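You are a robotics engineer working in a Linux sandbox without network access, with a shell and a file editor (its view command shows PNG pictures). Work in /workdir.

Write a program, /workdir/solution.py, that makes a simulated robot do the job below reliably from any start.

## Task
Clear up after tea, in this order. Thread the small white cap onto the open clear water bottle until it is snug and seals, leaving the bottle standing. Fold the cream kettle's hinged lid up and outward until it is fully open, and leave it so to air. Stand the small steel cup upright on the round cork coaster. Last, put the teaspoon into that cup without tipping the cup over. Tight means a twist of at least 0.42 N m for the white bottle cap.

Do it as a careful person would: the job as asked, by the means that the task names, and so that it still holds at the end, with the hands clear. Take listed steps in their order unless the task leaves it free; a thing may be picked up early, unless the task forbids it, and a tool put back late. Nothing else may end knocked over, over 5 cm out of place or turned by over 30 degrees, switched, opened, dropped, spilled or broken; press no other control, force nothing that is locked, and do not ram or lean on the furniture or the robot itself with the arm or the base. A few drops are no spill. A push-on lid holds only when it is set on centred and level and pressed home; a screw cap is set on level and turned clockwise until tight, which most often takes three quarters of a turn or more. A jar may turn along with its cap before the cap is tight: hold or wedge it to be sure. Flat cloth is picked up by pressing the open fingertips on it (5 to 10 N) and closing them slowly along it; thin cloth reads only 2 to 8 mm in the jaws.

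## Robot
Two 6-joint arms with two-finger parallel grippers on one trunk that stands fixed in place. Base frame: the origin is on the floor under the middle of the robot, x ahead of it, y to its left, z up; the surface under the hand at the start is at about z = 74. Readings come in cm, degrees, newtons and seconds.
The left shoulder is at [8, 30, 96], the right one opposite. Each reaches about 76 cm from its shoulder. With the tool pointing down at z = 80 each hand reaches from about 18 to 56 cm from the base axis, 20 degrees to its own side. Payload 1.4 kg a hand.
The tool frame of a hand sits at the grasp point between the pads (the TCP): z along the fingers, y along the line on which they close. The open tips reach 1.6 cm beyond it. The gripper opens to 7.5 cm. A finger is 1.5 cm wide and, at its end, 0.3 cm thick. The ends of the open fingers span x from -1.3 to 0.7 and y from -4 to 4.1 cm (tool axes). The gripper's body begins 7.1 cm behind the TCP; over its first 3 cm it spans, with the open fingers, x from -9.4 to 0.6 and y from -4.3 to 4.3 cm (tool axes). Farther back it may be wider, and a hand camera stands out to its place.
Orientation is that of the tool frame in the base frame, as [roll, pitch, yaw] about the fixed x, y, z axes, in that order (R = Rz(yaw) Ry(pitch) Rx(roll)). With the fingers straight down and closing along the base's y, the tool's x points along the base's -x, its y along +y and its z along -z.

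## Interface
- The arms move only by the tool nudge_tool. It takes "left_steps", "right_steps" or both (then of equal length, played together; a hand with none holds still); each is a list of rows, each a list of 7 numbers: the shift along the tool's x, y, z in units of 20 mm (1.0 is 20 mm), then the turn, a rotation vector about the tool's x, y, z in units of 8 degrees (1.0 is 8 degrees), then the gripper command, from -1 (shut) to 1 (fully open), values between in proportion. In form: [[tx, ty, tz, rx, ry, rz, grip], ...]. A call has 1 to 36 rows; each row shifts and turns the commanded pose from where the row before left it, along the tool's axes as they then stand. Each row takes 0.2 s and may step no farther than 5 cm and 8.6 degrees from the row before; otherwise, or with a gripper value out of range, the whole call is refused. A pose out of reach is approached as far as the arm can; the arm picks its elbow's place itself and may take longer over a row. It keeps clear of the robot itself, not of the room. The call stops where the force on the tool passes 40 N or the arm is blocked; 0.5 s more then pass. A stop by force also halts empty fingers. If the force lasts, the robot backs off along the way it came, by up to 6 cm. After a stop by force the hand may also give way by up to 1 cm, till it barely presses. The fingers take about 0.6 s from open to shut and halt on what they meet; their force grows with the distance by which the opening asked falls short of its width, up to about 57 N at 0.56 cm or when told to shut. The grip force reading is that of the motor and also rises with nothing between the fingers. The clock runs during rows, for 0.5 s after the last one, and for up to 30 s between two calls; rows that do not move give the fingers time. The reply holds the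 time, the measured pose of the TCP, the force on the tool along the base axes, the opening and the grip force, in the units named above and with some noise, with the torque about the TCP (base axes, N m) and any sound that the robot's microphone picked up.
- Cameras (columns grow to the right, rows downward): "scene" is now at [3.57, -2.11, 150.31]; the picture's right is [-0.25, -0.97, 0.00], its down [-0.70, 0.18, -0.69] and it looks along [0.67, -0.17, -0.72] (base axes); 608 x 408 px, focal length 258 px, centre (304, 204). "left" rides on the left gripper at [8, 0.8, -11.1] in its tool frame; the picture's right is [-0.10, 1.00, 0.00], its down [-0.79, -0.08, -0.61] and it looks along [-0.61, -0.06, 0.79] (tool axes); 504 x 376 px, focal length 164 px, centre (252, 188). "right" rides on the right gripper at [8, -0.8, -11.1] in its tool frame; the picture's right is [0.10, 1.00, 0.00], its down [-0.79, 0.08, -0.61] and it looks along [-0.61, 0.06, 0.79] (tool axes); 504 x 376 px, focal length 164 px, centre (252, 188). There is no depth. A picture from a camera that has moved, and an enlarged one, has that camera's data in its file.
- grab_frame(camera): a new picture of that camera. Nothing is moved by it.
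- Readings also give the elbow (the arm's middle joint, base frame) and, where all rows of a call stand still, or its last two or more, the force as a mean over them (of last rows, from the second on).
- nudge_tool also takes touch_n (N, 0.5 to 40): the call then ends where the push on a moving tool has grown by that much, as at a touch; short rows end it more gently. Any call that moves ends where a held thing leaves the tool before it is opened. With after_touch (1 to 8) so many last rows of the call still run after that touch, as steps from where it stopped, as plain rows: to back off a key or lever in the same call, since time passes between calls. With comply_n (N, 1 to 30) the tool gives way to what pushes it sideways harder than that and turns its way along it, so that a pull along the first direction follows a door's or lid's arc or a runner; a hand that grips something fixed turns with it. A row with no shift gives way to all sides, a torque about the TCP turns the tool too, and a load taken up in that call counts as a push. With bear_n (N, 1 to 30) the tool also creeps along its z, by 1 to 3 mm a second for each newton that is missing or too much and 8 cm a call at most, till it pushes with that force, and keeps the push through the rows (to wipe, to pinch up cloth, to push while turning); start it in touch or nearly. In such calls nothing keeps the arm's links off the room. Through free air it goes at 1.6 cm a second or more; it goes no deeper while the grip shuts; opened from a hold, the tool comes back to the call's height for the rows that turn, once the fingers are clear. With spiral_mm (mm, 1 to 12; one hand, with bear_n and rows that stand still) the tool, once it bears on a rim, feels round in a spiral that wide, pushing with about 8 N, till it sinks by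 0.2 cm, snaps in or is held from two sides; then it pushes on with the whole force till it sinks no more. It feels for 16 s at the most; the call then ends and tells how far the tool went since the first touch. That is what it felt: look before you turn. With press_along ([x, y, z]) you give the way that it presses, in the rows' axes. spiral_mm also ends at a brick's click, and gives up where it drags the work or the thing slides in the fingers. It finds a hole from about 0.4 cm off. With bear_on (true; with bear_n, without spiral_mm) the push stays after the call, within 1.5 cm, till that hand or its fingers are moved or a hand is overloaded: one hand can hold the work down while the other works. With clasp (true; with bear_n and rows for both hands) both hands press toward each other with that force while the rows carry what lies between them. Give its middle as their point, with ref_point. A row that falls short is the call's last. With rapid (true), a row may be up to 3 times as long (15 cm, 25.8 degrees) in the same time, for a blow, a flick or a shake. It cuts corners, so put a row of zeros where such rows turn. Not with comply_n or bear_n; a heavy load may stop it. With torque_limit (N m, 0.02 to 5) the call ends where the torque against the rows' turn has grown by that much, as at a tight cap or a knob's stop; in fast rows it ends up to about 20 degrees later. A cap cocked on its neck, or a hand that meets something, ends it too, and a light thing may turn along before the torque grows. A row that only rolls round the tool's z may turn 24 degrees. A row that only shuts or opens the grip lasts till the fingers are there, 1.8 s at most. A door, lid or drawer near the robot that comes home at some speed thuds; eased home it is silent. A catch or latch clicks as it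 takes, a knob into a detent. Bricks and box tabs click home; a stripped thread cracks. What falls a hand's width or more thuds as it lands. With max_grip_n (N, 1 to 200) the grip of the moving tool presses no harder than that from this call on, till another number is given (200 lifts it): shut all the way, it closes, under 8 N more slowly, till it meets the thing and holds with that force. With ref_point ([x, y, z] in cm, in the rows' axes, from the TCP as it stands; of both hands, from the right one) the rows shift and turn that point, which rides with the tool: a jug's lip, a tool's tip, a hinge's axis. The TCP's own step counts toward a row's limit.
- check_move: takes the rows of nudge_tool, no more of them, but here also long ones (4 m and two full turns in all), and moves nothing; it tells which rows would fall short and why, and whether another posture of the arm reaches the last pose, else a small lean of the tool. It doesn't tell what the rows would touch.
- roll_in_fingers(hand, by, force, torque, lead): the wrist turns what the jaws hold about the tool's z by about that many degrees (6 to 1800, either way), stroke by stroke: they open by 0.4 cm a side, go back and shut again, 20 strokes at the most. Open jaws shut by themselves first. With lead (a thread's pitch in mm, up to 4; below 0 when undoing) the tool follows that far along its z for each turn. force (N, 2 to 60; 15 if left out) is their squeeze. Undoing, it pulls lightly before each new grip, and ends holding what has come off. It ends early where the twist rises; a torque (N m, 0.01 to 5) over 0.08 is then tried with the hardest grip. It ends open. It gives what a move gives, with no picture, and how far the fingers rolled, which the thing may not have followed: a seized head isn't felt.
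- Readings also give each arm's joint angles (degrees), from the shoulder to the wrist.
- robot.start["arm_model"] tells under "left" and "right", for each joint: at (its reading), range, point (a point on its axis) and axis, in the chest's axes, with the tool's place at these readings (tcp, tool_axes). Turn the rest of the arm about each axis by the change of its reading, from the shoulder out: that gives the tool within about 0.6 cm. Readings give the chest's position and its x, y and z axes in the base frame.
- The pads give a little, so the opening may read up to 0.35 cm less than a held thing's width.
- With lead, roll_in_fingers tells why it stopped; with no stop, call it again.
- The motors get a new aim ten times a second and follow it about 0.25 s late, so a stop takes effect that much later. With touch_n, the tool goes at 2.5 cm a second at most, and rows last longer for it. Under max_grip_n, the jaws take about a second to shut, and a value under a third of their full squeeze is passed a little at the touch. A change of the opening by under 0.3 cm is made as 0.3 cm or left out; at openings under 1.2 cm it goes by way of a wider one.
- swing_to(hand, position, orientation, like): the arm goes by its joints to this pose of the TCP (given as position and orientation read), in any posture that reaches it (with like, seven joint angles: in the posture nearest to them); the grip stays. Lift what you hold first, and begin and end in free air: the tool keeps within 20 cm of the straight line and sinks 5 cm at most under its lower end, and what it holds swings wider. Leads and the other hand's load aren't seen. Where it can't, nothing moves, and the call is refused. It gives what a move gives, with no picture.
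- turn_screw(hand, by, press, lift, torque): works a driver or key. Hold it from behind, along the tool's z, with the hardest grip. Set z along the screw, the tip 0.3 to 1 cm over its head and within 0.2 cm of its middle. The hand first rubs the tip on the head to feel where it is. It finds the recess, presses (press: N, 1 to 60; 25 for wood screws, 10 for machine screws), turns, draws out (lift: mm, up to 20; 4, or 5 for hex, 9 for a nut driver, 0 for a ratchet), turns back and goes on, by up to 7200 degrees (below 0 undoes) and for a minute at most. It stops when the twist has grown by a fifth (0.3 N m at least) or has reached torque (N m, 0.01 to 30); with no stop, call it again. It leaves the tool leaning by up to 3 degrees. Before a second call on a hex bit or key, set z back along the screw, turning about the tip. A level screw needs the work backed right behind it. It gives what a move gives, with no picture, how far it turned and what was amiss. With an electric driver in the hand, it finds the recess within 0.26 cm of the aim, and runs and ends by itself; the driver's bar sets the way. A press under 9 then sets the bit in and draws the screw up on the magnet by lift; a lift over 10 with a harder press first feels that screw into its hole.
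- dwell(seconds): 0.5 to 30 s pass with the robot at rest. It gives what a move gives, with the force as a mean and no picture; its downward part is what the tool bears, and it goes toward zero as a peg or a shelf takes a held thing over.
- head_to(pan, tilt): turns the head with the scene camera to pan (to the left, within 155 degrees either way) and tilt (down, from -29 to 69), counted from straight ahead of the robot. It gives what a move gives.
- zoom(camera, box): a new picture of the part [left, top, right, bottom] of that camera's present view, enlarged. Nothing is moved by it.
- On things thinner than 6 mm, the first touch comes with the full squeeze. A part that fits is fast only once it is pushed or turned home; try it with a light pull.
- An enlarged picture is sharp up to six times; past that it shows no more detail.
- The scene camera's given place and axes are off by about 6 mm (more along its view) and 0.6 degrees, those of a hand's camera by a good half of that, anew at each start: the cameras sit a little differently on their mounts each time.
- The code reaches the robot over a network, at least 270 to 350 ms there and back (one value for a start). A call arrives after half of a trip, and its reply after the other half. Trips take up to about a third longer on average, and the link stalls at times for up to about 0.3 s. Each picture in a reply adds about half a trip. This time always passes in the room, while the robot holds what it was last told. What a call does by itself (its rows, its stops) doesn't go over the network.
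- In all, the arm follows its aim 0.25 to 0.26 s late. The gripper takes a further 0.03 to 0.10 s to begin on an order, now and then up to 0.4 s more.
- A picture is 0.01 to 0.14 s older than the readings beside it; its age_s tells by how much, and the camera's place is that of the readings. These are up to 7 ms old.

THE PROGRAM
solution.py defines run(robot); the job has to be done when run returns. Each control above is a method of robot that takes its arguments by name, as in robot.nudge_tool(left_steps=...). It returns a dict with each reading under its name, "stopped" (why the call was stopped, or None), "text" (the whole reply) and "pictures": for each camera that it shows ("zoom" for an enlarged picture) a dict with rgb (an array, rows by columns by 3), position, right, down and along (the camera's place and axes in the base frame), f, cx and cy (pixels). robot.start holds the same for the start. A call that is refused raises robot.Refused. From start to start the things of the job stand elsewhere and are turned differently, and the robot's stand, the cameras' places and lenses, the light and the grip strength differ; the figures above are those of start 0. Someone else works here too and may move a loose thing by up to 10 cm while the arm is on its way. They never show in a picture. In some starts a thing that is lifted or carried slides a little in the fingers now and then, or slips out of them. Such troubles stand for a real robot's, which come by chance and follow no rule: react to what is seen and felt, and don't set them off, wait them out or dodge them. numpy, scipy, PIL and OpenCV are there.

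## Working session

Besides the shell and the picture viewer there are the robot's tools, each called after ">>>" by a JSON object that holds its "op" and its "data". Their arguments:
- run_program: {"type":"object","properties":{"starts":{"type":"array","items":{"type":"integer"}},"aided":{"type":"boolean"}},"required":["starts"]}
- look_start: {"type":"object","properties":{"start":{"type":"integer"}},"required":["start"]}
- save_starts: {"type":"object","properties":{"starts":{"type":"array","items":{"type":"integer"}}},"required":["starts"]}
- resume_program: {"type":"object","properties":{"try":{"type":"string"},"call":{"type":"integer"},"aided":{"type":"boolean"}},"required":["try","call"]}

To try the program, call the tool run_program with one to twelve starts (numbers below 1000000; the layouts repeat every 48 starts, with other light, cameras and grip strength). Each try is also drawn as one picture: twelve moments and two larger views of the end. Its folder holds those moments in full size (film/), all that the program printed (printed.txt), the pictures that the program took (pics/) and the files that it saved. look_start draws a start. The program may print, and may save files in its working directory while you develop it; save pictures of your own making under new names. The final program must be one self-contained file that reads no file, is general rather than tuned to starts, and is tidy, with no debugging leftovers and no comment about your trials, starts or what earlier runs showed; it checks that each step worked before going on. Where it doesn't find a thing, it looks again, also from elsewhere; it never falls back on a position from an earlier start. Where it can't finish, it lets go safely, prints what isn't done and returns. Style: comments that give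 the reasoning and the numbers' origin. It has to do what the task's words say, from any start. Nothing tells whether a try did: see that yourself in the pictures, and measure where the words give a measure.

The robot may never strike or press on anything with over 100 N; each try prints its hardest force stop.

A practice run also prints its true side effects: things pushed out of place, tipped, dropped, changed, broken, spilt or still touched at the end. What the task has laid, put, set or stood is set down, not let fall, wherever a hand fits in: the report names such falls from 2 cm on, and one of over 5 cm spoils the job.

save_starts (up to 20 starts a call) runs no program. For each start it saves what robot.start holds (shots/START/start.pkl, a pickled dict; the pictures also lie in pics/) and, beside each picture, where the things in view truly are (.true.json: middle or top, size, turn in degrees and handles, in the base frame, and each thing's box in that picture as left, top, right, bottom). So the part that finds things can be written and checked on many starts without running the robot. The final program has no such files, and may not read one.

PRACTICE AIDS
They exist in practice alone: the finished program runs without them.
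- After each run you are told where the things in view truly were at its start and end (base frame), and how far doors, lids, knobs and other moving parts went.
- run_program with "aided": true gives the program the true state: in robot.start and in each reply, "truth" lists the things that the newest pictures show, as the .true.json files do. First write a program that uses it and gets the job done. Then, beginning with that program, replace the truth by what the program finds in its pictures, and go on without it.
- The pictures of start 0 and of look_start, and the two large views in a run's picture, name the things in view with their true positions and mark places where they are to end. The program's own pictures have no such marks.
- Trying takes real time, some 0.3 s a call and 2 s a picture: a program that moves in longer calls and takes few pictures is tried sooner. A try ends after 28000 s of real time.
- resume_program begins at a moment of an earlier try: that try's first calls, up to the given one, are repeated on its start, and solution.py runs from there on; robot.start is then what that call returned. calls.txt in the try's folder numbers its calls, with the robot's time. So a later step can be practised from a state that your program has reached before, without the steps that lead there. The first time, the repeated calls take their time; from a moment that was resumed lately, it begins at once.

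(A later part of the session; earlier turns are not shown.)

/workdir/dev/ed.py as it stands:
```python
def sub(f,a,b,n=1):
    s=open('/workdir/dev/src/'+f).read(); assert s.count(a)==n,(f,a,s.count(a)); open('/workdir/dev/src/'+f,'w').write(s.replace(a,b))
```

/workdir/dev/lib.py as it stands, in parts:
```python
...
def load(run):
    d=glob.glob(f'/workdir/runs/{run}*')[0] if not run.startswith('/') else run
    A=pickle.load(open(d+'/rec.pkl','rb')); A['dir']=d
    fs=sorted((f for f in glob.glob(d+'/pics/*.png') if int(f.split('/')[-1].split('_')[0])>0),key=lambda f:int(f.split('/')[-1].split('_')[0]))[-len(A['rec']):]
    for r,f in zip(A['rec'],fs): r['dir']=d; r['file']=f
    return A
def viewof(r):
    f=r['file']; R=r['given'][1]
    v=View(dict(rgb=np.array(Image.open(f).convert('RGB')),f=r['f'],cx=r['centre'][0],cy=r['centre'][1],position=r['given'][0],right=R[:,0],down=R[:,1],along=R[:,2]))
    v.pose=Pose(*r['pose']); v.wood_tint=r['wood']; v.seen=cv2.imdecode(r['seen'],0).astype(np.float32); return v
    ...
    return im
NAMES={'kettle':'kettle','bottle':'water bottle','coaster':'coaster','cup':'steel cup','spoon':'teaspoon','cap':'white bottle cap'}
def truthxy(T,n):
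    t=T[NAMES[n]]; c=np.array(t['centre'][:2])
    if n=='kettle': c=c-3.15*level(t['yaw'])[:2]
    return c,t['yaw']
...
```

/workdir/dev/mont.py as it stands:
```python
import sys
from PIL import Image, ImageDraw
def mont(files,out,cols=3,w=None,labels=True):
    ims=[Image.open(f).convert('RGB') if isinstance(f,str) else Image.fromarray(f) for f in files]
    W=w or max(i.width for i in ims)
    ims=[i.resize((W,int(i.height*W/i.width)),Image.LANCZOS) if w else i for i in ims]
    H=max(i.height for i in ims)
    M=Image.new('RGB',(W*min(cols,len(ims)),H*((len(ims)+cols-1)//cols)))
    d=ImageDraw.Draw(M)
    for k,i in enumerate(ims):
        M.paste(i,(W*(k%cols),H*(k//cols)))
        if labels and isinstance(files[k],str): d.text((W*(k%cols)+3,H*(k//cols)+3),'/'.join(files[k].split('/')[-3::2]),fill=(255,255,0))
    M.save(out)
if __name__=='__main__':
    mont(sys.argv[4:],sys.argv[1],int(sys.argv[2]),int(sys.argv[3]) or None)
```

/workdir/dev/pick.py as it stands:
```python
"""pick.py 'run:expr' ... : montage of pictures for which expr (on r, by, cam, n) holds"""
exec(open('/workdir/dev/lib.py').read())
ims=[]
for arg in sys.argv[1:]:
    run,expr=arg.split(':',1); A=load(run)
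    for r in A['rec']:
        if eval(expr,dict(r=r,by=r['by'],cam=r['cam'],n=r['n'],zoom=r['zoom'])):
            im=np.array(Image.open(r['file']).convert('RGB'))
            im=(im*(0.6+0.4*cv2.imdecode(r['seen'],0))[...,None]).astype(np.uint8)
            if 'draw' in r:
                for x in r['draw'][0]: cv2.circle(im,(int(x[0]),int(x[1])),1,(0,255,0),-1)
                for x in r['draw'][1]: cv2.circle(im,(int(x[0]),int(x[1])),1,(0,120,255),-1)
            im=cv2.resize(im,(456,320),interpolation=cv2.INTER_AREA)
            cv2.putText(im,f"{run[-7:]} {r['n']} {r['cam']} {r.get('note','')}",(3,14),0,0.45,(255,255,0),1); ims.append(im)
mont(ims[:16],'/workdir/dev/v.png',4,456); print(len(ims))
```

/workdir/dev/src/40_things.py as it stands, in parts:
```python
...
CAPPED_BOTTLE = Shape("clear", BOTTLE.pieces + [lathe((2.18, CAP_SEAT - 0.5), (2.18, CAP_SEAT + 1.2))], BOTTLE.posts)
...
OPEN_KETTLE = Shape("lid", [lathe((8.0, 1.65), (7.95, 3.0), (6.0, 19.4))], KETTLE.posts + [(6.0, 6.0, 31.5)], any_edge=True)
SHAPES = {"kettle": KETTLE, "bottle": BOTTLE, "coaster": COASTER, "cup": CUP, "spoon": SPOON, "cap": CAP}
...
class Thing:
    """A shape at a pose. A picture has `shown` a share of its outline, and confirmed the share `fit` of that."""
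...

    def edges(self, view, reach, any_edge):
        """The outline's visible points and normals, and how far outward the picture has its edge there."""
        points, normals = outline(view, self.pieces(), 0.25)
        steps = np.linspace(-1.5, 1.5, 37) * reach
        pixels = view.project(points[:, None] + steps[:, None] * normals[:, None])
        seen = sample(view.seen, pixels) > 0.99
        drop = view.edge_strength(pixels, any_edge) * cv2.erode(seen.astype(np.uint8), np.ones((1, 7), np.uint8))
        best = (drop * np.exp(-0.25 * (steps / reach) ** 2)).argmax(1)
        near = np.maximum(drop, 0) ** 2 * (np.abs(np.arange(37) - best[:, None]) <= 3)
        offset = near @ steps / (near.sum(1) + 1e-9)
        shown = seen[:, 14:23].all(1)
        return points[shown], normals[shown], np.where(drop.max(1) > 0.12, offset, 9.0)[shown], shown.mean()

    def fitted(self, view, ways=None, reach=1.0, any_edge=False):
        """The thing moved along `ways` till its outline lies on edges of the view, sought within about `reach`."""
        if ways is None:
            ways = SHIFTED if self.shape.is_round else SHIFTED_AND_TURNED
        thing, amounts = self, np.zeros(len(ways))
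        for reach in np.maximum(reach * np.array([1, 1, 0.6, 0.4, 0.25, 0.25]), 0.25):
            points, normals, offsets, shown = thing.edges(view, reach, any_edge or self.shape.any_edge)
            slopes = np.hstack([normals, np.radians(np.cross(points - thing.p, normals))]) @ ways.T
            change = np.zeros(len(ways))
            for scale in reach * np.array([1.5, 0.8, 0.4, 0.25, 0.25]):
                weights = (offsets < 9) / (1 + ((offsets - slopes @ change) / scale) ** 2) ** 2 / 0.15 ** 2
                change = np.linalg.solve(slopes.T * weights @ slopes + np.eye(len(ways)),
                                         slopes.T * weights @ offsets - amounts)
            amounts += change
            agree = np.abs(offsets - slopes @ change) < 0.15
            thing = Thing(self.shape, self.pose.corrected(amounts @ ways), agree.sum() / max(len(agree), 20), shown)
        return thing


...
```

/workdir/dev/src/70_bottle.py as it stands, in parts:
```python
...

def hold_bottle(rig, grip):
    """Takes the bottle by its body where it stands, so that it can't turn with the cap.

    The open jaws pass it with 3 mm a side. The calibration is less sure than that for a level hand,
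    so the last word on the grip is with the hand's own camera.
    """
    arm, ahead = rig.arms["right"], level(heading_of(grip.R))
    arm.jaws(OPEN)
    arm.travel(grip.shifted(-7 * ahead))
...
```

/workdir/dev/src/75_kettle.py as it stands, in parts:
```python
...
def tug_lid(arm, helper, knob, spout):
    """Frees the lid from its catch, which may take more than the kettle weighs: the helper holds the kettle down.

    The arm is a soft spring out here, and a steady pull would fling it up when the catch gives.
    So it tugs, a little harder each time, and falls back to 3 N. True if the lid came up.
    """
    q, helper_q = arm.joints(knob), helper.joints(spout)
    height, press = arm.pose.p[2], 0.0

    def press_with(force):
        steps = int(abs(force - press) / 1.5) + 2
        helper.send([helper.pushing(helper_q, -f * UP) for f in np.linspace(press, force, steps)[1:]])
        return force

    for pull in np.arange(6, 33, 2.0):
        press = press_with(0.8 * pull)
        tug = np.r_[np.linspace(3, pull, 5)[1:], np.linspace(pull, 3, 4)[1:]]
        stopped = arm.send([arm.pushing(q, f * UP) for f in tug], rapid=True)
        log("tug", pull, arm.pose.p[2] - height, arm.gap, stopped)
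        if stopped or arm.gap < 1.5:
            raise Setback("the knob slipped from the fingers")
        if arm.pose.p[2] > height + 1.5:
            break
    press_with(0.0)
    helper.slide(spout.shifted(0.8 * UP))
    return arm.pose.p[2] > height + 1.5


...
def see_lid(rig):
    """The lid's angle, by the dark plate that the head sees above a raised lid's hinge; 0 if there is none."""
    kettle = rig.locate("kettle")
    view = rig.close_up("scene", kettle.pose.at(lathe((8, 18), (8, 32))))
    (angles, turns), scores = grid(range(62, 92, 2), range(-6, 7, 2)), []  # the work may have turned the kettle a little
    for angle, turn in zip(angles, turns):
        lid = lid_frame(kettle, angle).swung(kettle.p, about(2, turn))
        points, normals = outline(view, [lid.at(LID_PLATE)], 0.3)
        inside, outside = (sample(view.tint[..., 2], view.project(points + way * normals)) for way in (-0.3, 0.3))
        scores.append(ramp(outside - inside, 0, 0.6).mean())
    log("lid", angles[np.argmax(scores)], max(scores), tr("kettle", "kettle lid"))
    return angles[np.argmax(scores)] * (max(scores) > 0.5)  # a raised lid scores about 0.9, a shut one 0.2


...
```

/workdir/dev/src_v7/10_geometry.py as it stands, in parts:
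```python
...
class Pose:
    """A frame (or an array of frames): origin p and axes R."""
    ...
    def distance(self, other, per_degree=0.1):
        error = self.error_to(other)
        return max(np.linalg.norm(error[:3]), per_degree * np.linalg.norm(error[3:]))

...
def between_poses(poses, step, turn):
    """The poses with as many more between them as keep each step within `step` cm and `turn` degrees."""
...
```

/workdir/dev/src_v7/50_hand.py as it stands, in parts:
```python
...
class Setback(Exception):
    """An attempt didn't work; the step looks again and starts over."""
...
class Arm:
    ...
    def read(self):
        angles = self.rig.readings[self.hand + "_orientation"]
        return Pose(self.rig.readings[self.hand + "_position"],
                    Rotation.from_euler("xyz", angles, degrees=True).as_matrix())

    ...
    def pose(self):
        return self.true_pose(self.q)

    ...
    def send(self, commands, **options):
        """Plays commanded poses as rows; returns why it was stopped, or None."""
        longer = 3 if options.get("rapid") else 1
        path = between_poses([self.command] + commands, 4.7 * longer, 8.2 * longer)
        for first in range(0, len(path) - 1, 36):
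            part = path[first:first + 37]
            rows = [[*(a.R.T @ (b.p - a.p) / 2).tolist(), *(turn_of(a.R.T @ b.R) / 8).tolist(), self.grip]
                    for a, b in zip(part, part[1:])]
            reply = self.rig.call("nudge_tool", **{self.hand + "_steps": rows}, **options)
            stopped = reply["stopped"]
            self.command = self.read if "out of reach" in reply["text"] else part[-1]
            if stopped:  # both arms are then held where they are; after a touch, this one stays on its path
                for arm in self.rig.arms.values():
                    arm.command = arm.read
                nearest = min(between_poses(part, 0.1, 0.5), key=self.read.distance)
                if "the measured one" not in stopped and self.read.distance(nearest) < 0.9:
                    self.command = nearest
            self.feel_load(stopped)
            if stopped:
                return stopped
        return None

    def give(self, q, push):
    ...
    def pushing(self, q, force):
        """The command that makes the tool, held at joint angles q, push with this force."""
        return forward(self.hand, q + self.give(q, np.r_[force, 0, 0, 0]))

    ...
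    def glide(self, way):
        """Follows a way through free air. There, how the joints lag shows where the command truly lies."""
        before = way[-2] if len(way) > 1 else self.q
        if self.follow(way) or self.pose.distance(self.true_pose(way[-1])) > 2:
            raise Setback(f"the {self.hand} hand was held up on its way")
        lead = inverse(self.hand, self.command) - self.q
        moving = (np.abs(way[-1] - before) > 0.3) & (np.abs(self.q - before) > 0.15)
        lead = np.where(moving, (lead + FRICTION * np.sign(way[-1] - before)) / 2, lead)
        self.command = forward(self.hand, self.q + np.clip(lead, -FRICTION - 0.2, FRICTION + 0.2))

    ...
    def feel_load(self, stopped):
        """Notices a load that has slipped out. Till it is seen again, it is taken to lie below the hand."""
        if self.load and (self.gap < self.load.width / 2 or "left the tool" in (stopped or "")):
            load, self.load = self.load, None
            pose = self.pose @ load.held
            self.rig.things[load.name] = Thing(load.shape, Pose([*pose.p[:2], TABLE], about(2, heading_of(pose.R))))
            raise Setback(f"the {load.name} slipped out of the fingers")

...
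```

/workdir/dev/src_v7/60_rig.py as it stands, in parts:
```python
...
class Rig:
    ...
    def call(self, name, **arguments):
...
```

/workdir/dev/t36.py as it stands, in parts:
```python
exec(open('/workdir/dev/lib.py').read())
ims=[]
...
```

```bash
cd /workdir; for s in 10 13; do grep "SETBACK" -B7 -A1 runs/032_start$s/log.txt | cut -c1-200; done; python3 dev/pick.py "032_start10:r.get('name')=='cup' and cam!='scene'" "032_start13:r.get('name')=='cup' and cam!='scene'"
```

```text
STEP stand the cup on the coaster
cup plan right -75.0 0.0 -1.0 0.0 2.21
  #264 437.3 r n=1 [ 26.97 -38.07  97.15] F [2.1, 0.3, 0.6] T [-0.03, -0.05, -0.01] g 3.01 0.0  
  #265 440.0 r n=9 [ 37.52 -21.22  84.78] F [0.7, -0.5, 2.3] T [-0.02, 0.07, 0.06] g 3.01 0.1  
again cup right [ 41.6  -21.03  74.  ] [ 40.6  -21.24  74.  ] 0.4 0.86 steel cup:[49.2, -25.6, 76.6] y77.0 t0
spot cup right [ 40.43 -20.67  74.  ] 0.42 0.88 steel cup:[49.2, -25.6, 76.6] y77.0 t0
found cup right [ 48.76 -25.88  74.  ] 1.0 0.54 steel cup:[49.2, -25.6, 76.6] y77.0 t0
SETBACK the cup isn't where it was
spot kettle scene [65.98 -5.41 74.  ] 0.9 1.0 kettle:[69.5, -5.4, 83.8] y-1.0 t0
cup plan right -15.0 20.0 -1.0 0.0 2.95
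  #249 418.2 r n=1 [ 26.97 -38.12  96.97] F [2.5, -0.4, 0.5] T [0.03, -0.04, 0.01] g 3.0 0.0  
  #250 423.2 r n=21 [ 56.79 -16.5   85.05] F [3.0, 0.7, 1.1] T [0.04, 0.08, 0.1] g 3.0 0.1  
  #251 424.2 r n=1 [ 56.57 -16.68  84.78] F [6.7, 1.9, -0.3] T [0.0, -0.03, -0.03] g 3.0 0.1  
again cup right [ 58.55 -13.51  74.  ] [ 57.63 -13.32  74.  ] 0.2 1.0 steel cup:[51.4, -13.1, 76.6] y-106.0 t0
spot cup right [ 57.67 -13.34  74.  ] 0.26 1.0 steel cup:[51.4, -13.1, 76.6] y-106.0 t0
found cup right [ 51.78 -13.1   74.  ] 1.0 0.87 steel cup:[51.4, -13.1, 76.6] y-106.0 t0
SETBACK the cup isn't where it was
spot kettle scene [72.57 -5.25 74.  ] 0.94 1.0 kettle:[75.2, -5.4, 83.8] y-2.0 t0
18
```

View /workdir/dev/v.png

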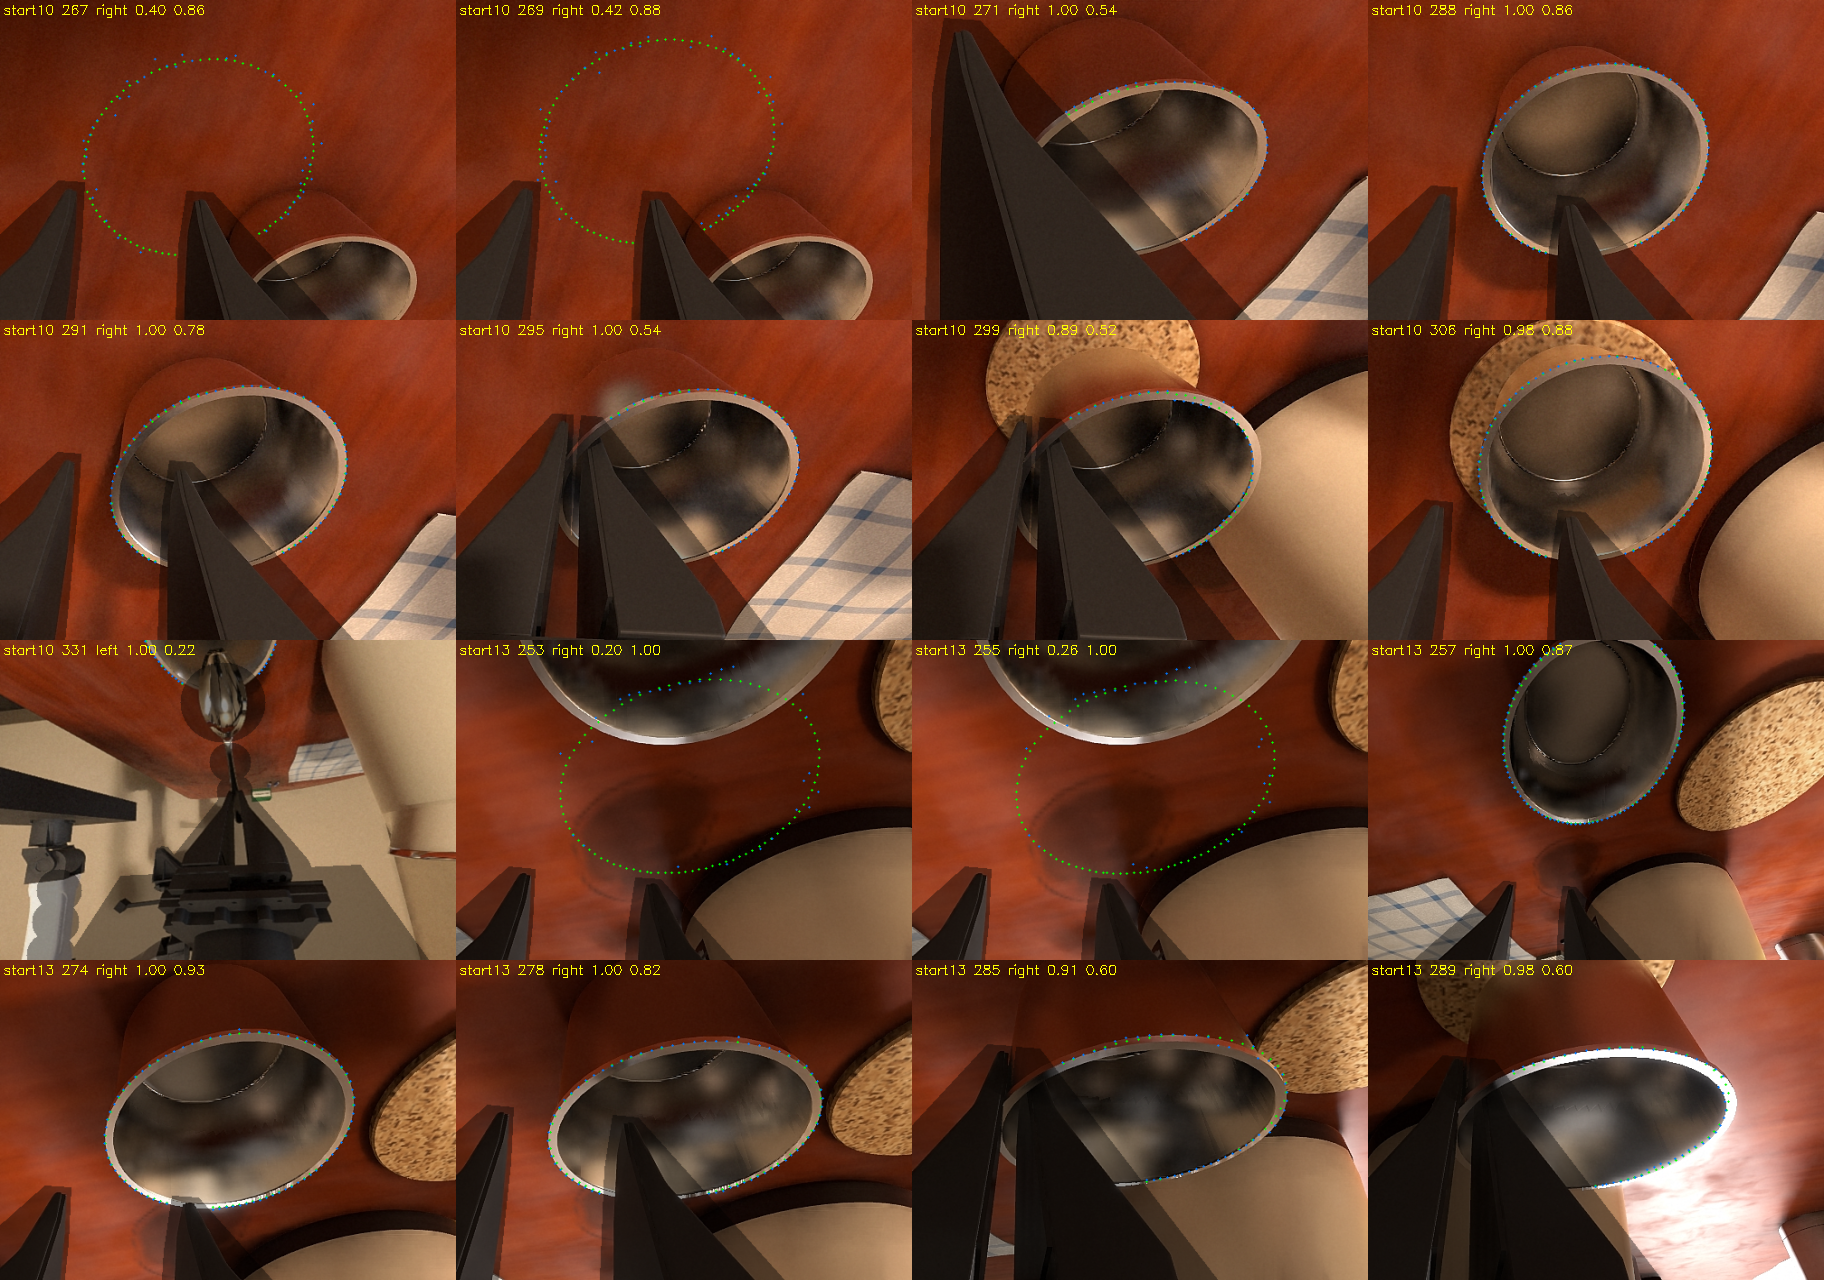

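```bash
cd /workdir; cat > dev/t37.py <<'E'
exec(open('/workdir/dev/lib.py').read())
import collections
src=open('/workdir/dev/src/40_things.py').read()
import inspect,textwrap
i=src.index('    def edges('); j=src.index('    def fitted(')
code=textwrap.dedent(src[i:j]).replace('drop.max(1) > 0.12','drop.max(1) > max(0.12,(K[1] if any_edge else K[0])*np.median(np.abs(drop[seen])) if seen.any() else 0)')
exec(code); Thing.edges=edges
KS=[(0,0),(3.5,1.4),(4.5,1.6),(6,1.8)]
D=collections.defaultdict(list)
for d in sorted(glob.glob('/workdir/runs/03[12]*')):
    A=load(d); cnt=collections.Counter()
    for r in A['rec']:
        if 'look' not in r['by'][:2] or 'name' not in r or 'hold_bottle' in r['by'][:3]: continue
        n=r['name']; T=r['truth']; 
        if n=='spoon' and T['teaspoon']['centre'][2]>78: continue
        ok=np.linalg.norm(truthxy(T,n)[0]-r['thing'][0][:2])<1.8
        shape=SHAPES[n]
        if n=='kettle' and T['kettle lid']['centre'][2]>99: shape=OPEN_KETTLE
        if n=='bottle' and T['white bottle cap']['centre'][2]>90: shape=CAPPED_BOTTLE
        key=(n,r['cam']=='scene',bool(ok)); cnt[key,shape]+=1
        if cnt[key,shape]>3 or float(r['note'].split()[1])<0.3: continue
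        v=viewof(r); f=[]
        for K in KS: f.append(Thing(shape,Pose(*r['guess'])).fitted(v).fit)
        D[key].append(f)
for k in sorted(D):
    a=np.array(D[k]); print(k,len(a),'med',np.median(a,0),'worst',a.min(0) if k[2] else a.max(0), '10%',np.percentile(a,10,0))
E
time python3 dev/t37.py
```

```text
('bottle', True, True) 71 med [1.   1.   1.   0.99] worst [0.87 0.87 0.86 0.86] 10% [0.91 0.91 0.91 0.91]
('cap', False, True) 27 med [1. 1. 1. 1.] worst [0.93 0.93 0.93 0.93] 10% [1.   1.   1.   0.99]
('cap', True, False) 1 med [0.16 0.16 0.16 0.16] worst [0.16 0.16 0.16 0.16] 10% [0.16 0.16 0.16 0.16]
('cap', True, True) 20 med [1.   1.   1.   0.98] worst [0.89 0.85 0.8  0.7 ] 10% [0.91 0.91 0.89 0.79]
('coaster', False, True) 12 med [1.   1.   0.99 0.94] worst [0.9  0.86 0.81 0.61] 10% [0.91 0.91 0.9  0.66]
('coaster', True, False) 1 med [0.1  0.07 0.1  0.04] worst [0.1  0.07 0.1  0.04] 10% [0.1  0.07 0.1  0.04]
('coaster', True, True) 36 med [0.97 0.97 0.93 0.82] worst [0.88 0.81 0.69 0.44] 10% [0.91 0.87 0.76 0.5 ]
('cup', False, False) 4 med [0.33 0.17 0.13 0.08] worst [0.42 0.21 0.15 0.12] 10% [0.22 0.16 0.09 0.03]
('cup', False, True) 36 med [1.   0.99 0.99 0.98] worst [0.85 0.81 0.81 0.79] 10% [0.94 0.91 0.89 0.86]
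('cup', True, True) 36 med [1. 1. 1. 1.] worst [0.77 0.76 0.76 0.76] 10% [0.98 0.94 0.91 0.91]
('kettle', True, True) 72 med [0.93 0.92 0.9  0.87] worst [0.76 0.76 0.76 0.73] 10% [0.83 0.83 0.82 0.76]
('spoon', False, False) 2 med [0.16 0.2  0.08 0.15] worst [0.17 0.21 0.08 0.21] 10% [0.15 0.2  0.07 0.11]
('spoon', False, True) 26 med [0.96 0.92 0.88 0.83] worst [0.75 0.74 0.69 0.54] 10% [0.87 0.81 0.77 0.67]
('spoon', True, False) 3 med [0.61 0.56 0.52 0.34] worst [0.82 0.59 0.53 0.35] 10% [0.61 0.35 0.31 0.26]
('spoon', True, True) 35 med [0.93 0.91 0.9  0.85] worst [0.87 0.68 0.54 0.24] 10% [0.88 0.74 0.6  0.44]
real	0m18.691s
user	0m18.105s
sys	0m0.719s
```

```bash
cd /workdir; python3 - <<'E'
exec(open('dev/ed.py').read())
sub('50_hand.py','''            stopped = reply["stopped"]
            self.command = self.read if "out of reach" in reply["text"] else part[-1]
            if stopped:  # both arms are then held where they are; after a touch, this one stays on its path
                for arm in self.rig.arms.values():
                    arm.command = arm.read
                nearest = min(between_poses(part, 0.1, 0.5), key=self.read.distance)
                if "the measured one" not in stopped and self.read.distance(nearest) < 0.9:
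                    self.command = nearest
            self.feel_load(stopped)
            if stopped:
                return stopped
        return None
''','''            stopped, self.command = reply["stopped"], part[-1]
            if stopped or "out of reach" in reply["text"]:
                for arm in self.rig.arms.values() if stopped else [self]:  # a stop cuts both arms' commands short
                    arm.rest()
            self.feel_load(stopped)
            if stopped:
                return stopped
        return None

    def rest(self):
        """Makes the command known again, as rows only add to it: a swing to the present pose sets it outright."""
        now = self.rig.call("dwell", seconds=0.5)
        self.command = self.read
        with suppress(Setback):
            self.rig.call("swing_to", hand=self.hand, position=now[self.hand + "_position"],
                          orientation=now[self.hand + "_orientation"], like=now[self.hand + "_joint angles"])
''')
sub('50_hand.py','''> 2:
            raise Setback(f"the {self.hand} hand was held up on its way")''','''> 2:
            self.rest()
            raise Setback(f"the {self.hand} hand was held up on its way")''')
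sub('75_kettle.py','''    So it tugs, a little harder each time, and falls back to 3 N. True if the lid came up.
''','''    So it tugs, a little harder each time, and falls back to 3 N. True if the lid came up.
    With the kettle's own 15 N, a press of 17 N outweighs any catch; much more would count as a blocked arm.
''')
sub('75_kettle.py','''        helper.send([helper.pushing(helper_q, -f * UP) for f in np.linspace(press, force, steps)[1:]])
''','''        if helper.send([helper.pushing(helper_q, -f * UP) for f in np.linspace(press, force, steps)[1:]]):
            raise Setback("the kettle can't be held down")
''')
sub('75_kettle.py','press_with(0.8 * pull)','press_with(min(0.8 * pull, 17.0))')
sub('75_kettle.py','''    return arm.pose.p[2] > height + 1.5
''','''    return arm.pose.p[2] > height + 1.0
''')
sub('75_kettle.py','''        if arm.pose.p[2] > height + 1.5:
            break''','''        if arm.pose.p[2] > height + 1.8:
            break''')
E
dev/build.sh
```

```text
1781 solution.py
```

>>> {"op": "run_program", "data": {"starts": [15,17,18,19,20,21], "aided": true}}

```text
start 15: the program ran to its end; ended at 545 s after 352 calls; force stops 0; side effects: none; picture: runs/034_start15/film.png
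truly, at the start (base frame, cm): water bottle middle [49.7, 18.3, 82.9], turned -43.0 degrees; kettle lid middle [70.4, -9.9, 93.9], turned to -0.0 degrees (shut 0.0, open 82.0); steel cup middle [55.6, -37.6, 76.6], turned 156.0 degrees; coaster middle [44.0, -6.9, 74.3], turned 130.0 degrees; teaspoon middle [36.2, -19.5, 74.7], turned 14.0 degrees; white bottle cap middle [60.1, 16.0, 74.8], turned -180.0 degrees; battery middle [65.5, -56.0, 74.5], turned 90.0 degrees; kettle middle [73.2, -10.0, 83.8], turned 0.0 degrees; kettle switch middle [75.6, -19.7, 76.2], turned to -0.0 degrees (shut 0.0, open 14.0); battery middle [68.0, -56.0, 74.5], turned -100.0 degrees; wipe pack lid middle [79.5, 36.5, 79.0], turned to -0.0 degrees (shut 0.0, open 150.0); wet wipe pack middle [79.5, 36.5, 76.6], turned 112.0 degrees; used battery box middle [63.0, -65.5, 76.2], turned -180.0 degrees
truly, at the end (base frame, cm): water bottle middle [49.6, 18.1, 82.9], turned -45.0 degrees; kettle lid middle [75.8, -10.1, 99.6], turned to 82.0 degrees (shut 0.0, open 82.0); steel cup middle [43.3, -7.0, 77.2], turned 153.0 degrees; coaster middle [44.0, -6.9, 74.3], turned 130.0 degrees; teaspoon middle [42.3, -4.1, 79.5], turned -59.0 degrees; white bottle cap middle [49.6, 18.1, 91.3], turned 146.0 degrees
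truly, parts that move: kettle lid turns from 0 (shut) to 82 (open) degrees: -0 at the start, -0 to 82 on the way, 82 at the end; kettle switch turns from 0 (shut) to 14 (open) degrees: -0 at the start, -0 to -0 on the way, 0 at the end; wipe pack lid turns from 0 (shut) to 150 (open) degrees: -0 at the start, -0 to -0 on the way, -0 at the end
Setback: the knob isn't between the fingers.
Setback: the cup isn't where it was.
All is done.

start 17: the program ran to its end; ended at 466 s after 284 calls; force stops 0; side effects: none; picture: runs/034_start17/film.png
truly, at the start (base frame, cm): water bottle middle [34.8, 5.5, 82.9], turned 94.0 degrees; kettle lid middle [61.3, -8.1, 93.9], turned to -0.0 degrees (shut 0.0, open 82.0); steel cup middle [51.9, -23.9, 76.6], turned -91.0 degrees; coaster middle [43.6, -10.9, 74.3], turned 98.0 degrees; teaspoon middle [32.2, -9.1, 74.7], turned 83.0 degrees; white bottle cap middle [51.0, 17.8, 74.8], turned -180.0 degrees; kettle switch middle [66.5, -17.9, 76.2], turned to -0.0 degrees (shut 0.0, open 14.0); battery middle [60.5, -51.0, 74.5], turned 90.0 degrees; kettle middle [64.1, -8.2, 83.8], turned 0.0 degrees; battery middle [63.0, -51.0, 74.5], turned -100.0 degrees; used battery box middle [58.0, -60.5, 76.2], turned -180.0 degrees; wipe pack lid middle [74.5, 41.5, 79.0], turned to -0.0 degrees (shut 0.0, open 150.0); wet wipe pack middle [74.5, 41.5, 76.6], turned 112.0 degrees; drying cloth middle [77.9, -37.2, 74.1], its own corners [[88.5, -21.3, 74.2], [62.9, -26.3, 74.5], [67.7, -52.2, 74.1], [93.2, -47.1, 74.3]], 100% lying open
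truly, at the end (base frame, cm): water bottle middle [34.7, 5.4, 82.9], turned 96.0 degrees; kettle lid middle [66.7, -8.2, 99.6], turned to 82.0 degrees (shut 0.0, open 82.0); steel cup middle [43.4, -10.9, 77.2], turned -85.0 degrees; coaster middle [43.6, -10.9, 74.3], turned 98.0 degrees; teaspoon middle [44.9, -13.5, 79.4], turned 118.0 degrees; white bottle cap middle [34.7, 5.4, 91.3], turned 83.0 degrees; battery middle [60.5, -51.0, 74.5], turned 90.0 degrees; used battery box middle [58.0, -60.5, 76.2], turned -180.0 degrees; battery middle [63.0, -51.0, 74.5], turned -100.0 degrees
truly, parts that move: kettle lid turns from 0 (shut) to 82 (open) degrees: -0 at the start, -0 to 82 on the way, 82 at the end; kettle switch turns from 0 (shut) to 14 (open) degrees: -0 at the start, -0 to -0 on the way, 0 at the end; wipe pack lid turns from 0 (shut) to 150 (open) degrees: -0 at the start, -0 to -0 on the way, -0 at the end
All is done.

start 18: the program ran to its end; ended at 845 s after 508 calls; force stops 0; side effects: none; picture: runs/034_start18/film.png
truly, at the start (base frame, cm): water bottle middle [54.4, 11.1, 82.9], turned -65.0 degrees; kettle lid middle [72.6, -9.9, 93.9], turned to -0.0 degrees (shut 0.0, open 82.0); steel cup middle [57.0, -30.0, 76.6], turned -120.0 degrees; coaster middle [54.2, -13.9, 74.3], turned 81.0 degrees; teaspoon middle [37.7, -5.7, 74.7], turned 166.0 degrees; white bottle cap middle [62.3, 16.0, 74.8], turned -180.0 degrees; battery middle [60.5, -56.0, 74.5], turned 90.0 degrees; wipe pack lid middle [74.5, 36.5, 79.0], turned to -0.0 degrees (shut 0.0, open 150.0); wet wipe pack middle [74.5, 36.5, 76.6], turned 112.0 degrees; battery middle [63.0, -56.0, 74.5], turned -100.0 degrees; kettle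 middle [75.4, -10.0, 83.8], turned 0.0 degrees; kettle switch middle [77.8, -19.7, 76.2], turned to -0.0 degrees (shut 0.0, open 14.0); used battery box middle [58.0, -65.5, 76.2], turned -180.0 degrees; drying cloth middle [77.9, -42.2, 74.1], its own corners [[88.5, -26.3, 74.2], [62.9, -31.3, 74.5], [67.7, -57.2, 74.1], [93.2, -52.1, 74.3]], 100% lying open
truly, at the end (base frame, cm): water bottle middle [54.5, 11.6, 82.9], turned -58.0 degrees; kettle lid middle [77.6, -10.2, 99.6], turned to 81.7 degrees (shut 0.0, open 82.0); steel cup middle [54.0, -14.4, 77.2], turned -120.0 degrees; coaster middle [54.2, -13.9, 74.3], turned 81.0 degrees; teaspoon middle [56.8, -16.0, 79.6], turned 151.0 degrees; white bottle cap middle [54.5, 11.6, 91.3], turned -165.0 degrees; battery middle [60.5, -56.0, 74.5], turned 90.0 degrees
truly, parts that move: kettle lid turns from 0 (shut) to 82 (open) degrees: -0 at the start, -0 to 82 on the way, 81.7 at the end; wipe pack lid turns from 0 (shut) to 150 (open) degrees: -0 at the start, -0 to -0 on the way, -0 at the end; kettle switch turns from 0 (shut) to 14 (open) degrees: -0 at the start, -0 to -0 on the way, 0 at the end
Setback: the cap isn't where it was.
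Setback: the cap doesn't go over the neck.
Setback: the cap doesn't go over the neck.
All is done.

start 19: the program ran to its end; ended at 506 s after 300 calls; force stops 0; side effects: none; picture: runs/034_start19/film.png
truly, at the start (base frame, cm): water bottle middle [50.1, 8.7, 82.9], turned -3.0 degrees; kettle lid middle [69.9, -9.9, 93.9], turned to -0.0 degrees (shut 0.0, open 82.0); steel cup middle [50.6, -29.4, 76.6], turned 163.0 degrees; coaster middle [54.4, -10.0, 74.3], turned 105.0 degrees; teaspoon middle [39.5, -9.9, 74.7], turned -146.0 degrees; white bottle cap middle [59.6, 16.0, 74.8], turned -180.0 degrees; battery middle [60.5, -56.0, 74.5], turned 90.0 degrees; wipe pack lid middle [74.5, 36.5, 79.0], turned to -0.0 degrees (shut 0.0, open 150.0); wet wipe pack middle [74.5, 36.5, 76.6], turned 112.0 degrees; battery middle [63.0, -56.0, 74.5], turned -100.0 degrees; kettle middle [72.7, -10.0, 83.8], turned 0.0 degrees; kettle switch middle [75.1, -19.7, 76.2], turned to -0.0 degrees (shut 0.0, open 14.0); used battery box middle [58.0, -65.5, 76.2], turned -180.0 degrees; drying cloth middle [77.9, -42.2, 74.1], its own corners [[88.5, -26.3, 74.2], [62.9, -31.3, 74.5], [67.7, -57.2, 74.1], [93.2, -52.1, 74.3]], 100% lying open
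truly, at the end (base frame, cm): water bottle middle [50.2, 9.1, 82.9], turned 0.0 degrees; kettle lid middle [75.0, -10.5, 99.6], turned to 81.7 degrees (shut 0.0, open 82.0); steel cup middle [54.2, -10.0, 77.2], turned -121.0 degrees; coaster middle [54.4, -10.0, 74.3], turned 105.0 degrees; teaspoon middle [54.8, -6.9, 79.6], turned -105.0 degrees; white bottle cap middle [50.2, 9.1, 91.3], turned 111.0 degrees; battery middle [60.5, -56.0, 74.5], turned 90.0 degrees
truly, parts that move: kettle lid turns from 0 (shut) to 82 (open) degrees: -0 at the start, -0 to 82 on the way, 81.7 at the end; wipe pack lid turns from 0 (shut) to 150 (open) degrees: -0 at the start, -0 to -0 on the way, -0 at the end; kettle switch turns from 0 (shut) to 14 (open) degrees: -0 at the start, -0 to -0 on the way, 0 at the end
All is done.

start 20: the program ran to its end; ended at 506 s after 320 calls; force stops 0; side effects: none; picture: runs/034_start20/film.png
truly, at the start (base frame, cm): water bottle middle [46.3, -0.1, 82.9], turned 60.0 degrees; kettle lid middle [61.4, -9.9, 93.9], turned to -0.0 degrees (shut 0.0, open 82.0); steel cup middle [52.8, -35.9, 76.6], turned 29.0 degrees; coaster middle [44.5, -12.8, 74.3], turned -112.0 degrees; teaspoon middle [33.4, -16.0, 74.7], turned 90.0 degrees; white bottle cap middle [51.1, 16.0, 74.8], turned -180.0 degrees; kettle switch middle [66.6, -19.7, 76.2], turned to -0.0 degrees (shut 0.0, open 14.0); kettle middle [64.2, -10.0, 83.8], turned 0.0 degrees; battery middle [65.5, -56.0, 74.5], turned 90.0 degrees; battery middle [68.0, -56.0, 74.5], turned -100.0 degrees; wipe pack lid middle [79.5, 36.5, 79.0], turned to -0.0 degrees (shut 0.0, open 150.0); wet wipe pack middle [79.5, 36.5, 76.6], turned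 112.0 degrees; used battery box middle [63.0, -65.5, 76.2], turned -180.0 degrees
truly, at the end (base frame, cm): water bottle middle [46.5, 0.1, 82.9], turned 59.0 degrees; kettle lid middle [66.4, -10.3, 99.6], turned to 81.9 degrees (shut 0.0, open 82.0); steel cup middle [44.6, -12.7, 77.2], turned 26.0 degrees; coaster middle [44.5, -12.8, 74.3], turned -113.0 degrees; teaspoon middle [45.9, -15.3, 79.4], turned 119.0 degrees; white bottle cap middle [46.5, 0.1, 91.3], turned 75.0 degrees
truly, parts that move: kettle lid turns from 0 (shut) to 82 (open) degrees: -0 at the start, -0 to 82 on the way, 81.9 at the end; kettle switch turns from 0 (shut) to 14 (open) degrees: -0 at the start, -0 to -0 on the way, 0 at the end; wipe pack lid turns from 0 (shut) to 150 (open) degrees: -0 at the start, -0 to -0 on the way, -0 at the end
All is done.

start 21: the program ran to its end; ended at 472 s after 306 calls; force stops 0; side effects: none; picture: runs/034_start21/film.png
truly, at the start (base frame, cm): water bottle middle [44.6, 7.3, 82.9], turned 152.0 degrees; kettle lid middle [64.6, 8.1, 93.9], turned to -0.0 degrees (shut 0.0, open 82.0); steel cup middle [59.2, -20.6, 76.6], turned -69.0 degrees; coaster middle [50.3, -3.2, 74.3], turned -55.0 degrees; teaspoon middle [33.9, -6.5, 74.7], turned -58.0 degrees; white bottle cap middle [38.9, 19.1, 74.8], turned -135.0 degrees; wipe pack lid middle [37.5, 53.8, 79.0], turned to -0.0 degrees (shut 0.0, open 150.0); wet wipe pack middle [37.4, 53.7, 76.6], turned 157.0 degrees; steel flask middle [63.0, 52.9, 84.6], turned 105.0 degrees; kettle middle [66.6, 10.0, 83.8], turned 45.0 degrees; blue bottle cap middle [76.2, 32.2, 89.8], turned -135.0 degrees; frosted bottle middle [76.2, 32.2, 82.1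], turned -135.0 degrees; white strainer collar middle [55.5, 64.5, 75.8], turned -135.0 degrees; crumpled wipe middle [48.7, 71.2, 74.8], its own corners [[51.7, 77.5, 74.5], [43.8, 73.5, 75.0], [44.7, 64.2, 74.9], [55.6, 76.0, 74.3]], 51% lying open
truly, at the end (base frame, cm): water bottle middle [45.1, 7.3, 82.9], turned 150.0 degrees; kettle lid middle [67.7, 11.7, 99.6], turned to 82.0 degrees (shut 0.0, open 82.0); steel cup middle [49.7, -3.3, 77.2], turned -51.0 degrees; coaster middle [50.3, -3.2, 74.3], turned -55.0 degrees; teaspoon middle [50.4, -0.4, 79.4], turned -105.0 degrees; wipe pack lid middle [37.5, 53.8, 79.0], turned to -0.0 degrees (shut 0.0, open 150.0); wet wipe pack middle [37.4, 53.7, 76.6], turned 157.0 degrees; white bottle cap middle [45.1, 7.3, 91.3], turned 156.0 degrees; steel flask middle [63.0, 52.9, 84.6], turned 105.0 degrees; white strainer collar middle [55.5, 64.5, 75.8], turned -135.0 degrees
truly, parts that move: kettle lid turns from 0 (shut) to 82 (open) degrees: -0 at the start, -0 to 82 on the way, 82 at the end; wipe pack lid turns from 0 (shut) to 150 (open) degrees: -0 at the start, -0 to -0 on the way, -0 at the end; kettle switch turns from 0 (shut) to 14 (open) degrees: -0 at the start, -0 to -0 on the way, 0 at the end
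All is done.
```

```bash
cd /workdir && ls && wc -l dev/src/*.py && cat dev/sum.sh && ls runs 2>/dev/null | tail -20
```

```text
__pycache__
dev
pics
runs
shots
solution.py
start0
   15 dev/src/00_head.py
  125 dev/src/10_geometry.py
   96 dev/src/20_arm.py
  155 dev/src/30_view.py
  183 dev/src/40_things.py
  297 dev/src/50_hand.py
  118 dev/src/60_rig.py
   83 dev/src/65_find.py
  109 dev/src/68_carry.py
  200 dev/src/70_bottle.py
  163 dev/src/75_kettle.py
  120 dev/src/80_cup.py
   65 dev/src/85_run.py
   52 dev/src/90_debug.py
 1781 total
#!/bin/bash
# sum.sh RUNPREFIX : one compact block per start
for d in /workdir/runs/$1*; do f=$d/log.txt; echo "== $(basename $d)"
grep -h "^hold\|^cap \|^hand sees\|^seat" $f | sed 's/water bottle:.*//' | tr '\n' '|' | tr -s ' '; echo
grep -h "^stroke" $f | awk '{printf "%s/%s ", $3*-$2, $4}'; grep -h "^tug" $f | tail -1 | cut -c1-30 | tr '\n' ' '; grep -h "^lid" $f | awk '{printf "L%s/%s ", $2, $3}'; echo
grep -h "^SETBACK\|plan " $f | tr '\n' '|' | cut -c1-700; echo
done
030_start8
031_start0
031_start1
031_start2
031_start6
031_start7
031_start8
032_start10
032_start13
032_start14
032_start15
032_start16
032_start9
033_start15
034_start15
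034_start17
034_start18
034_start19
034_start20
034_start21
```

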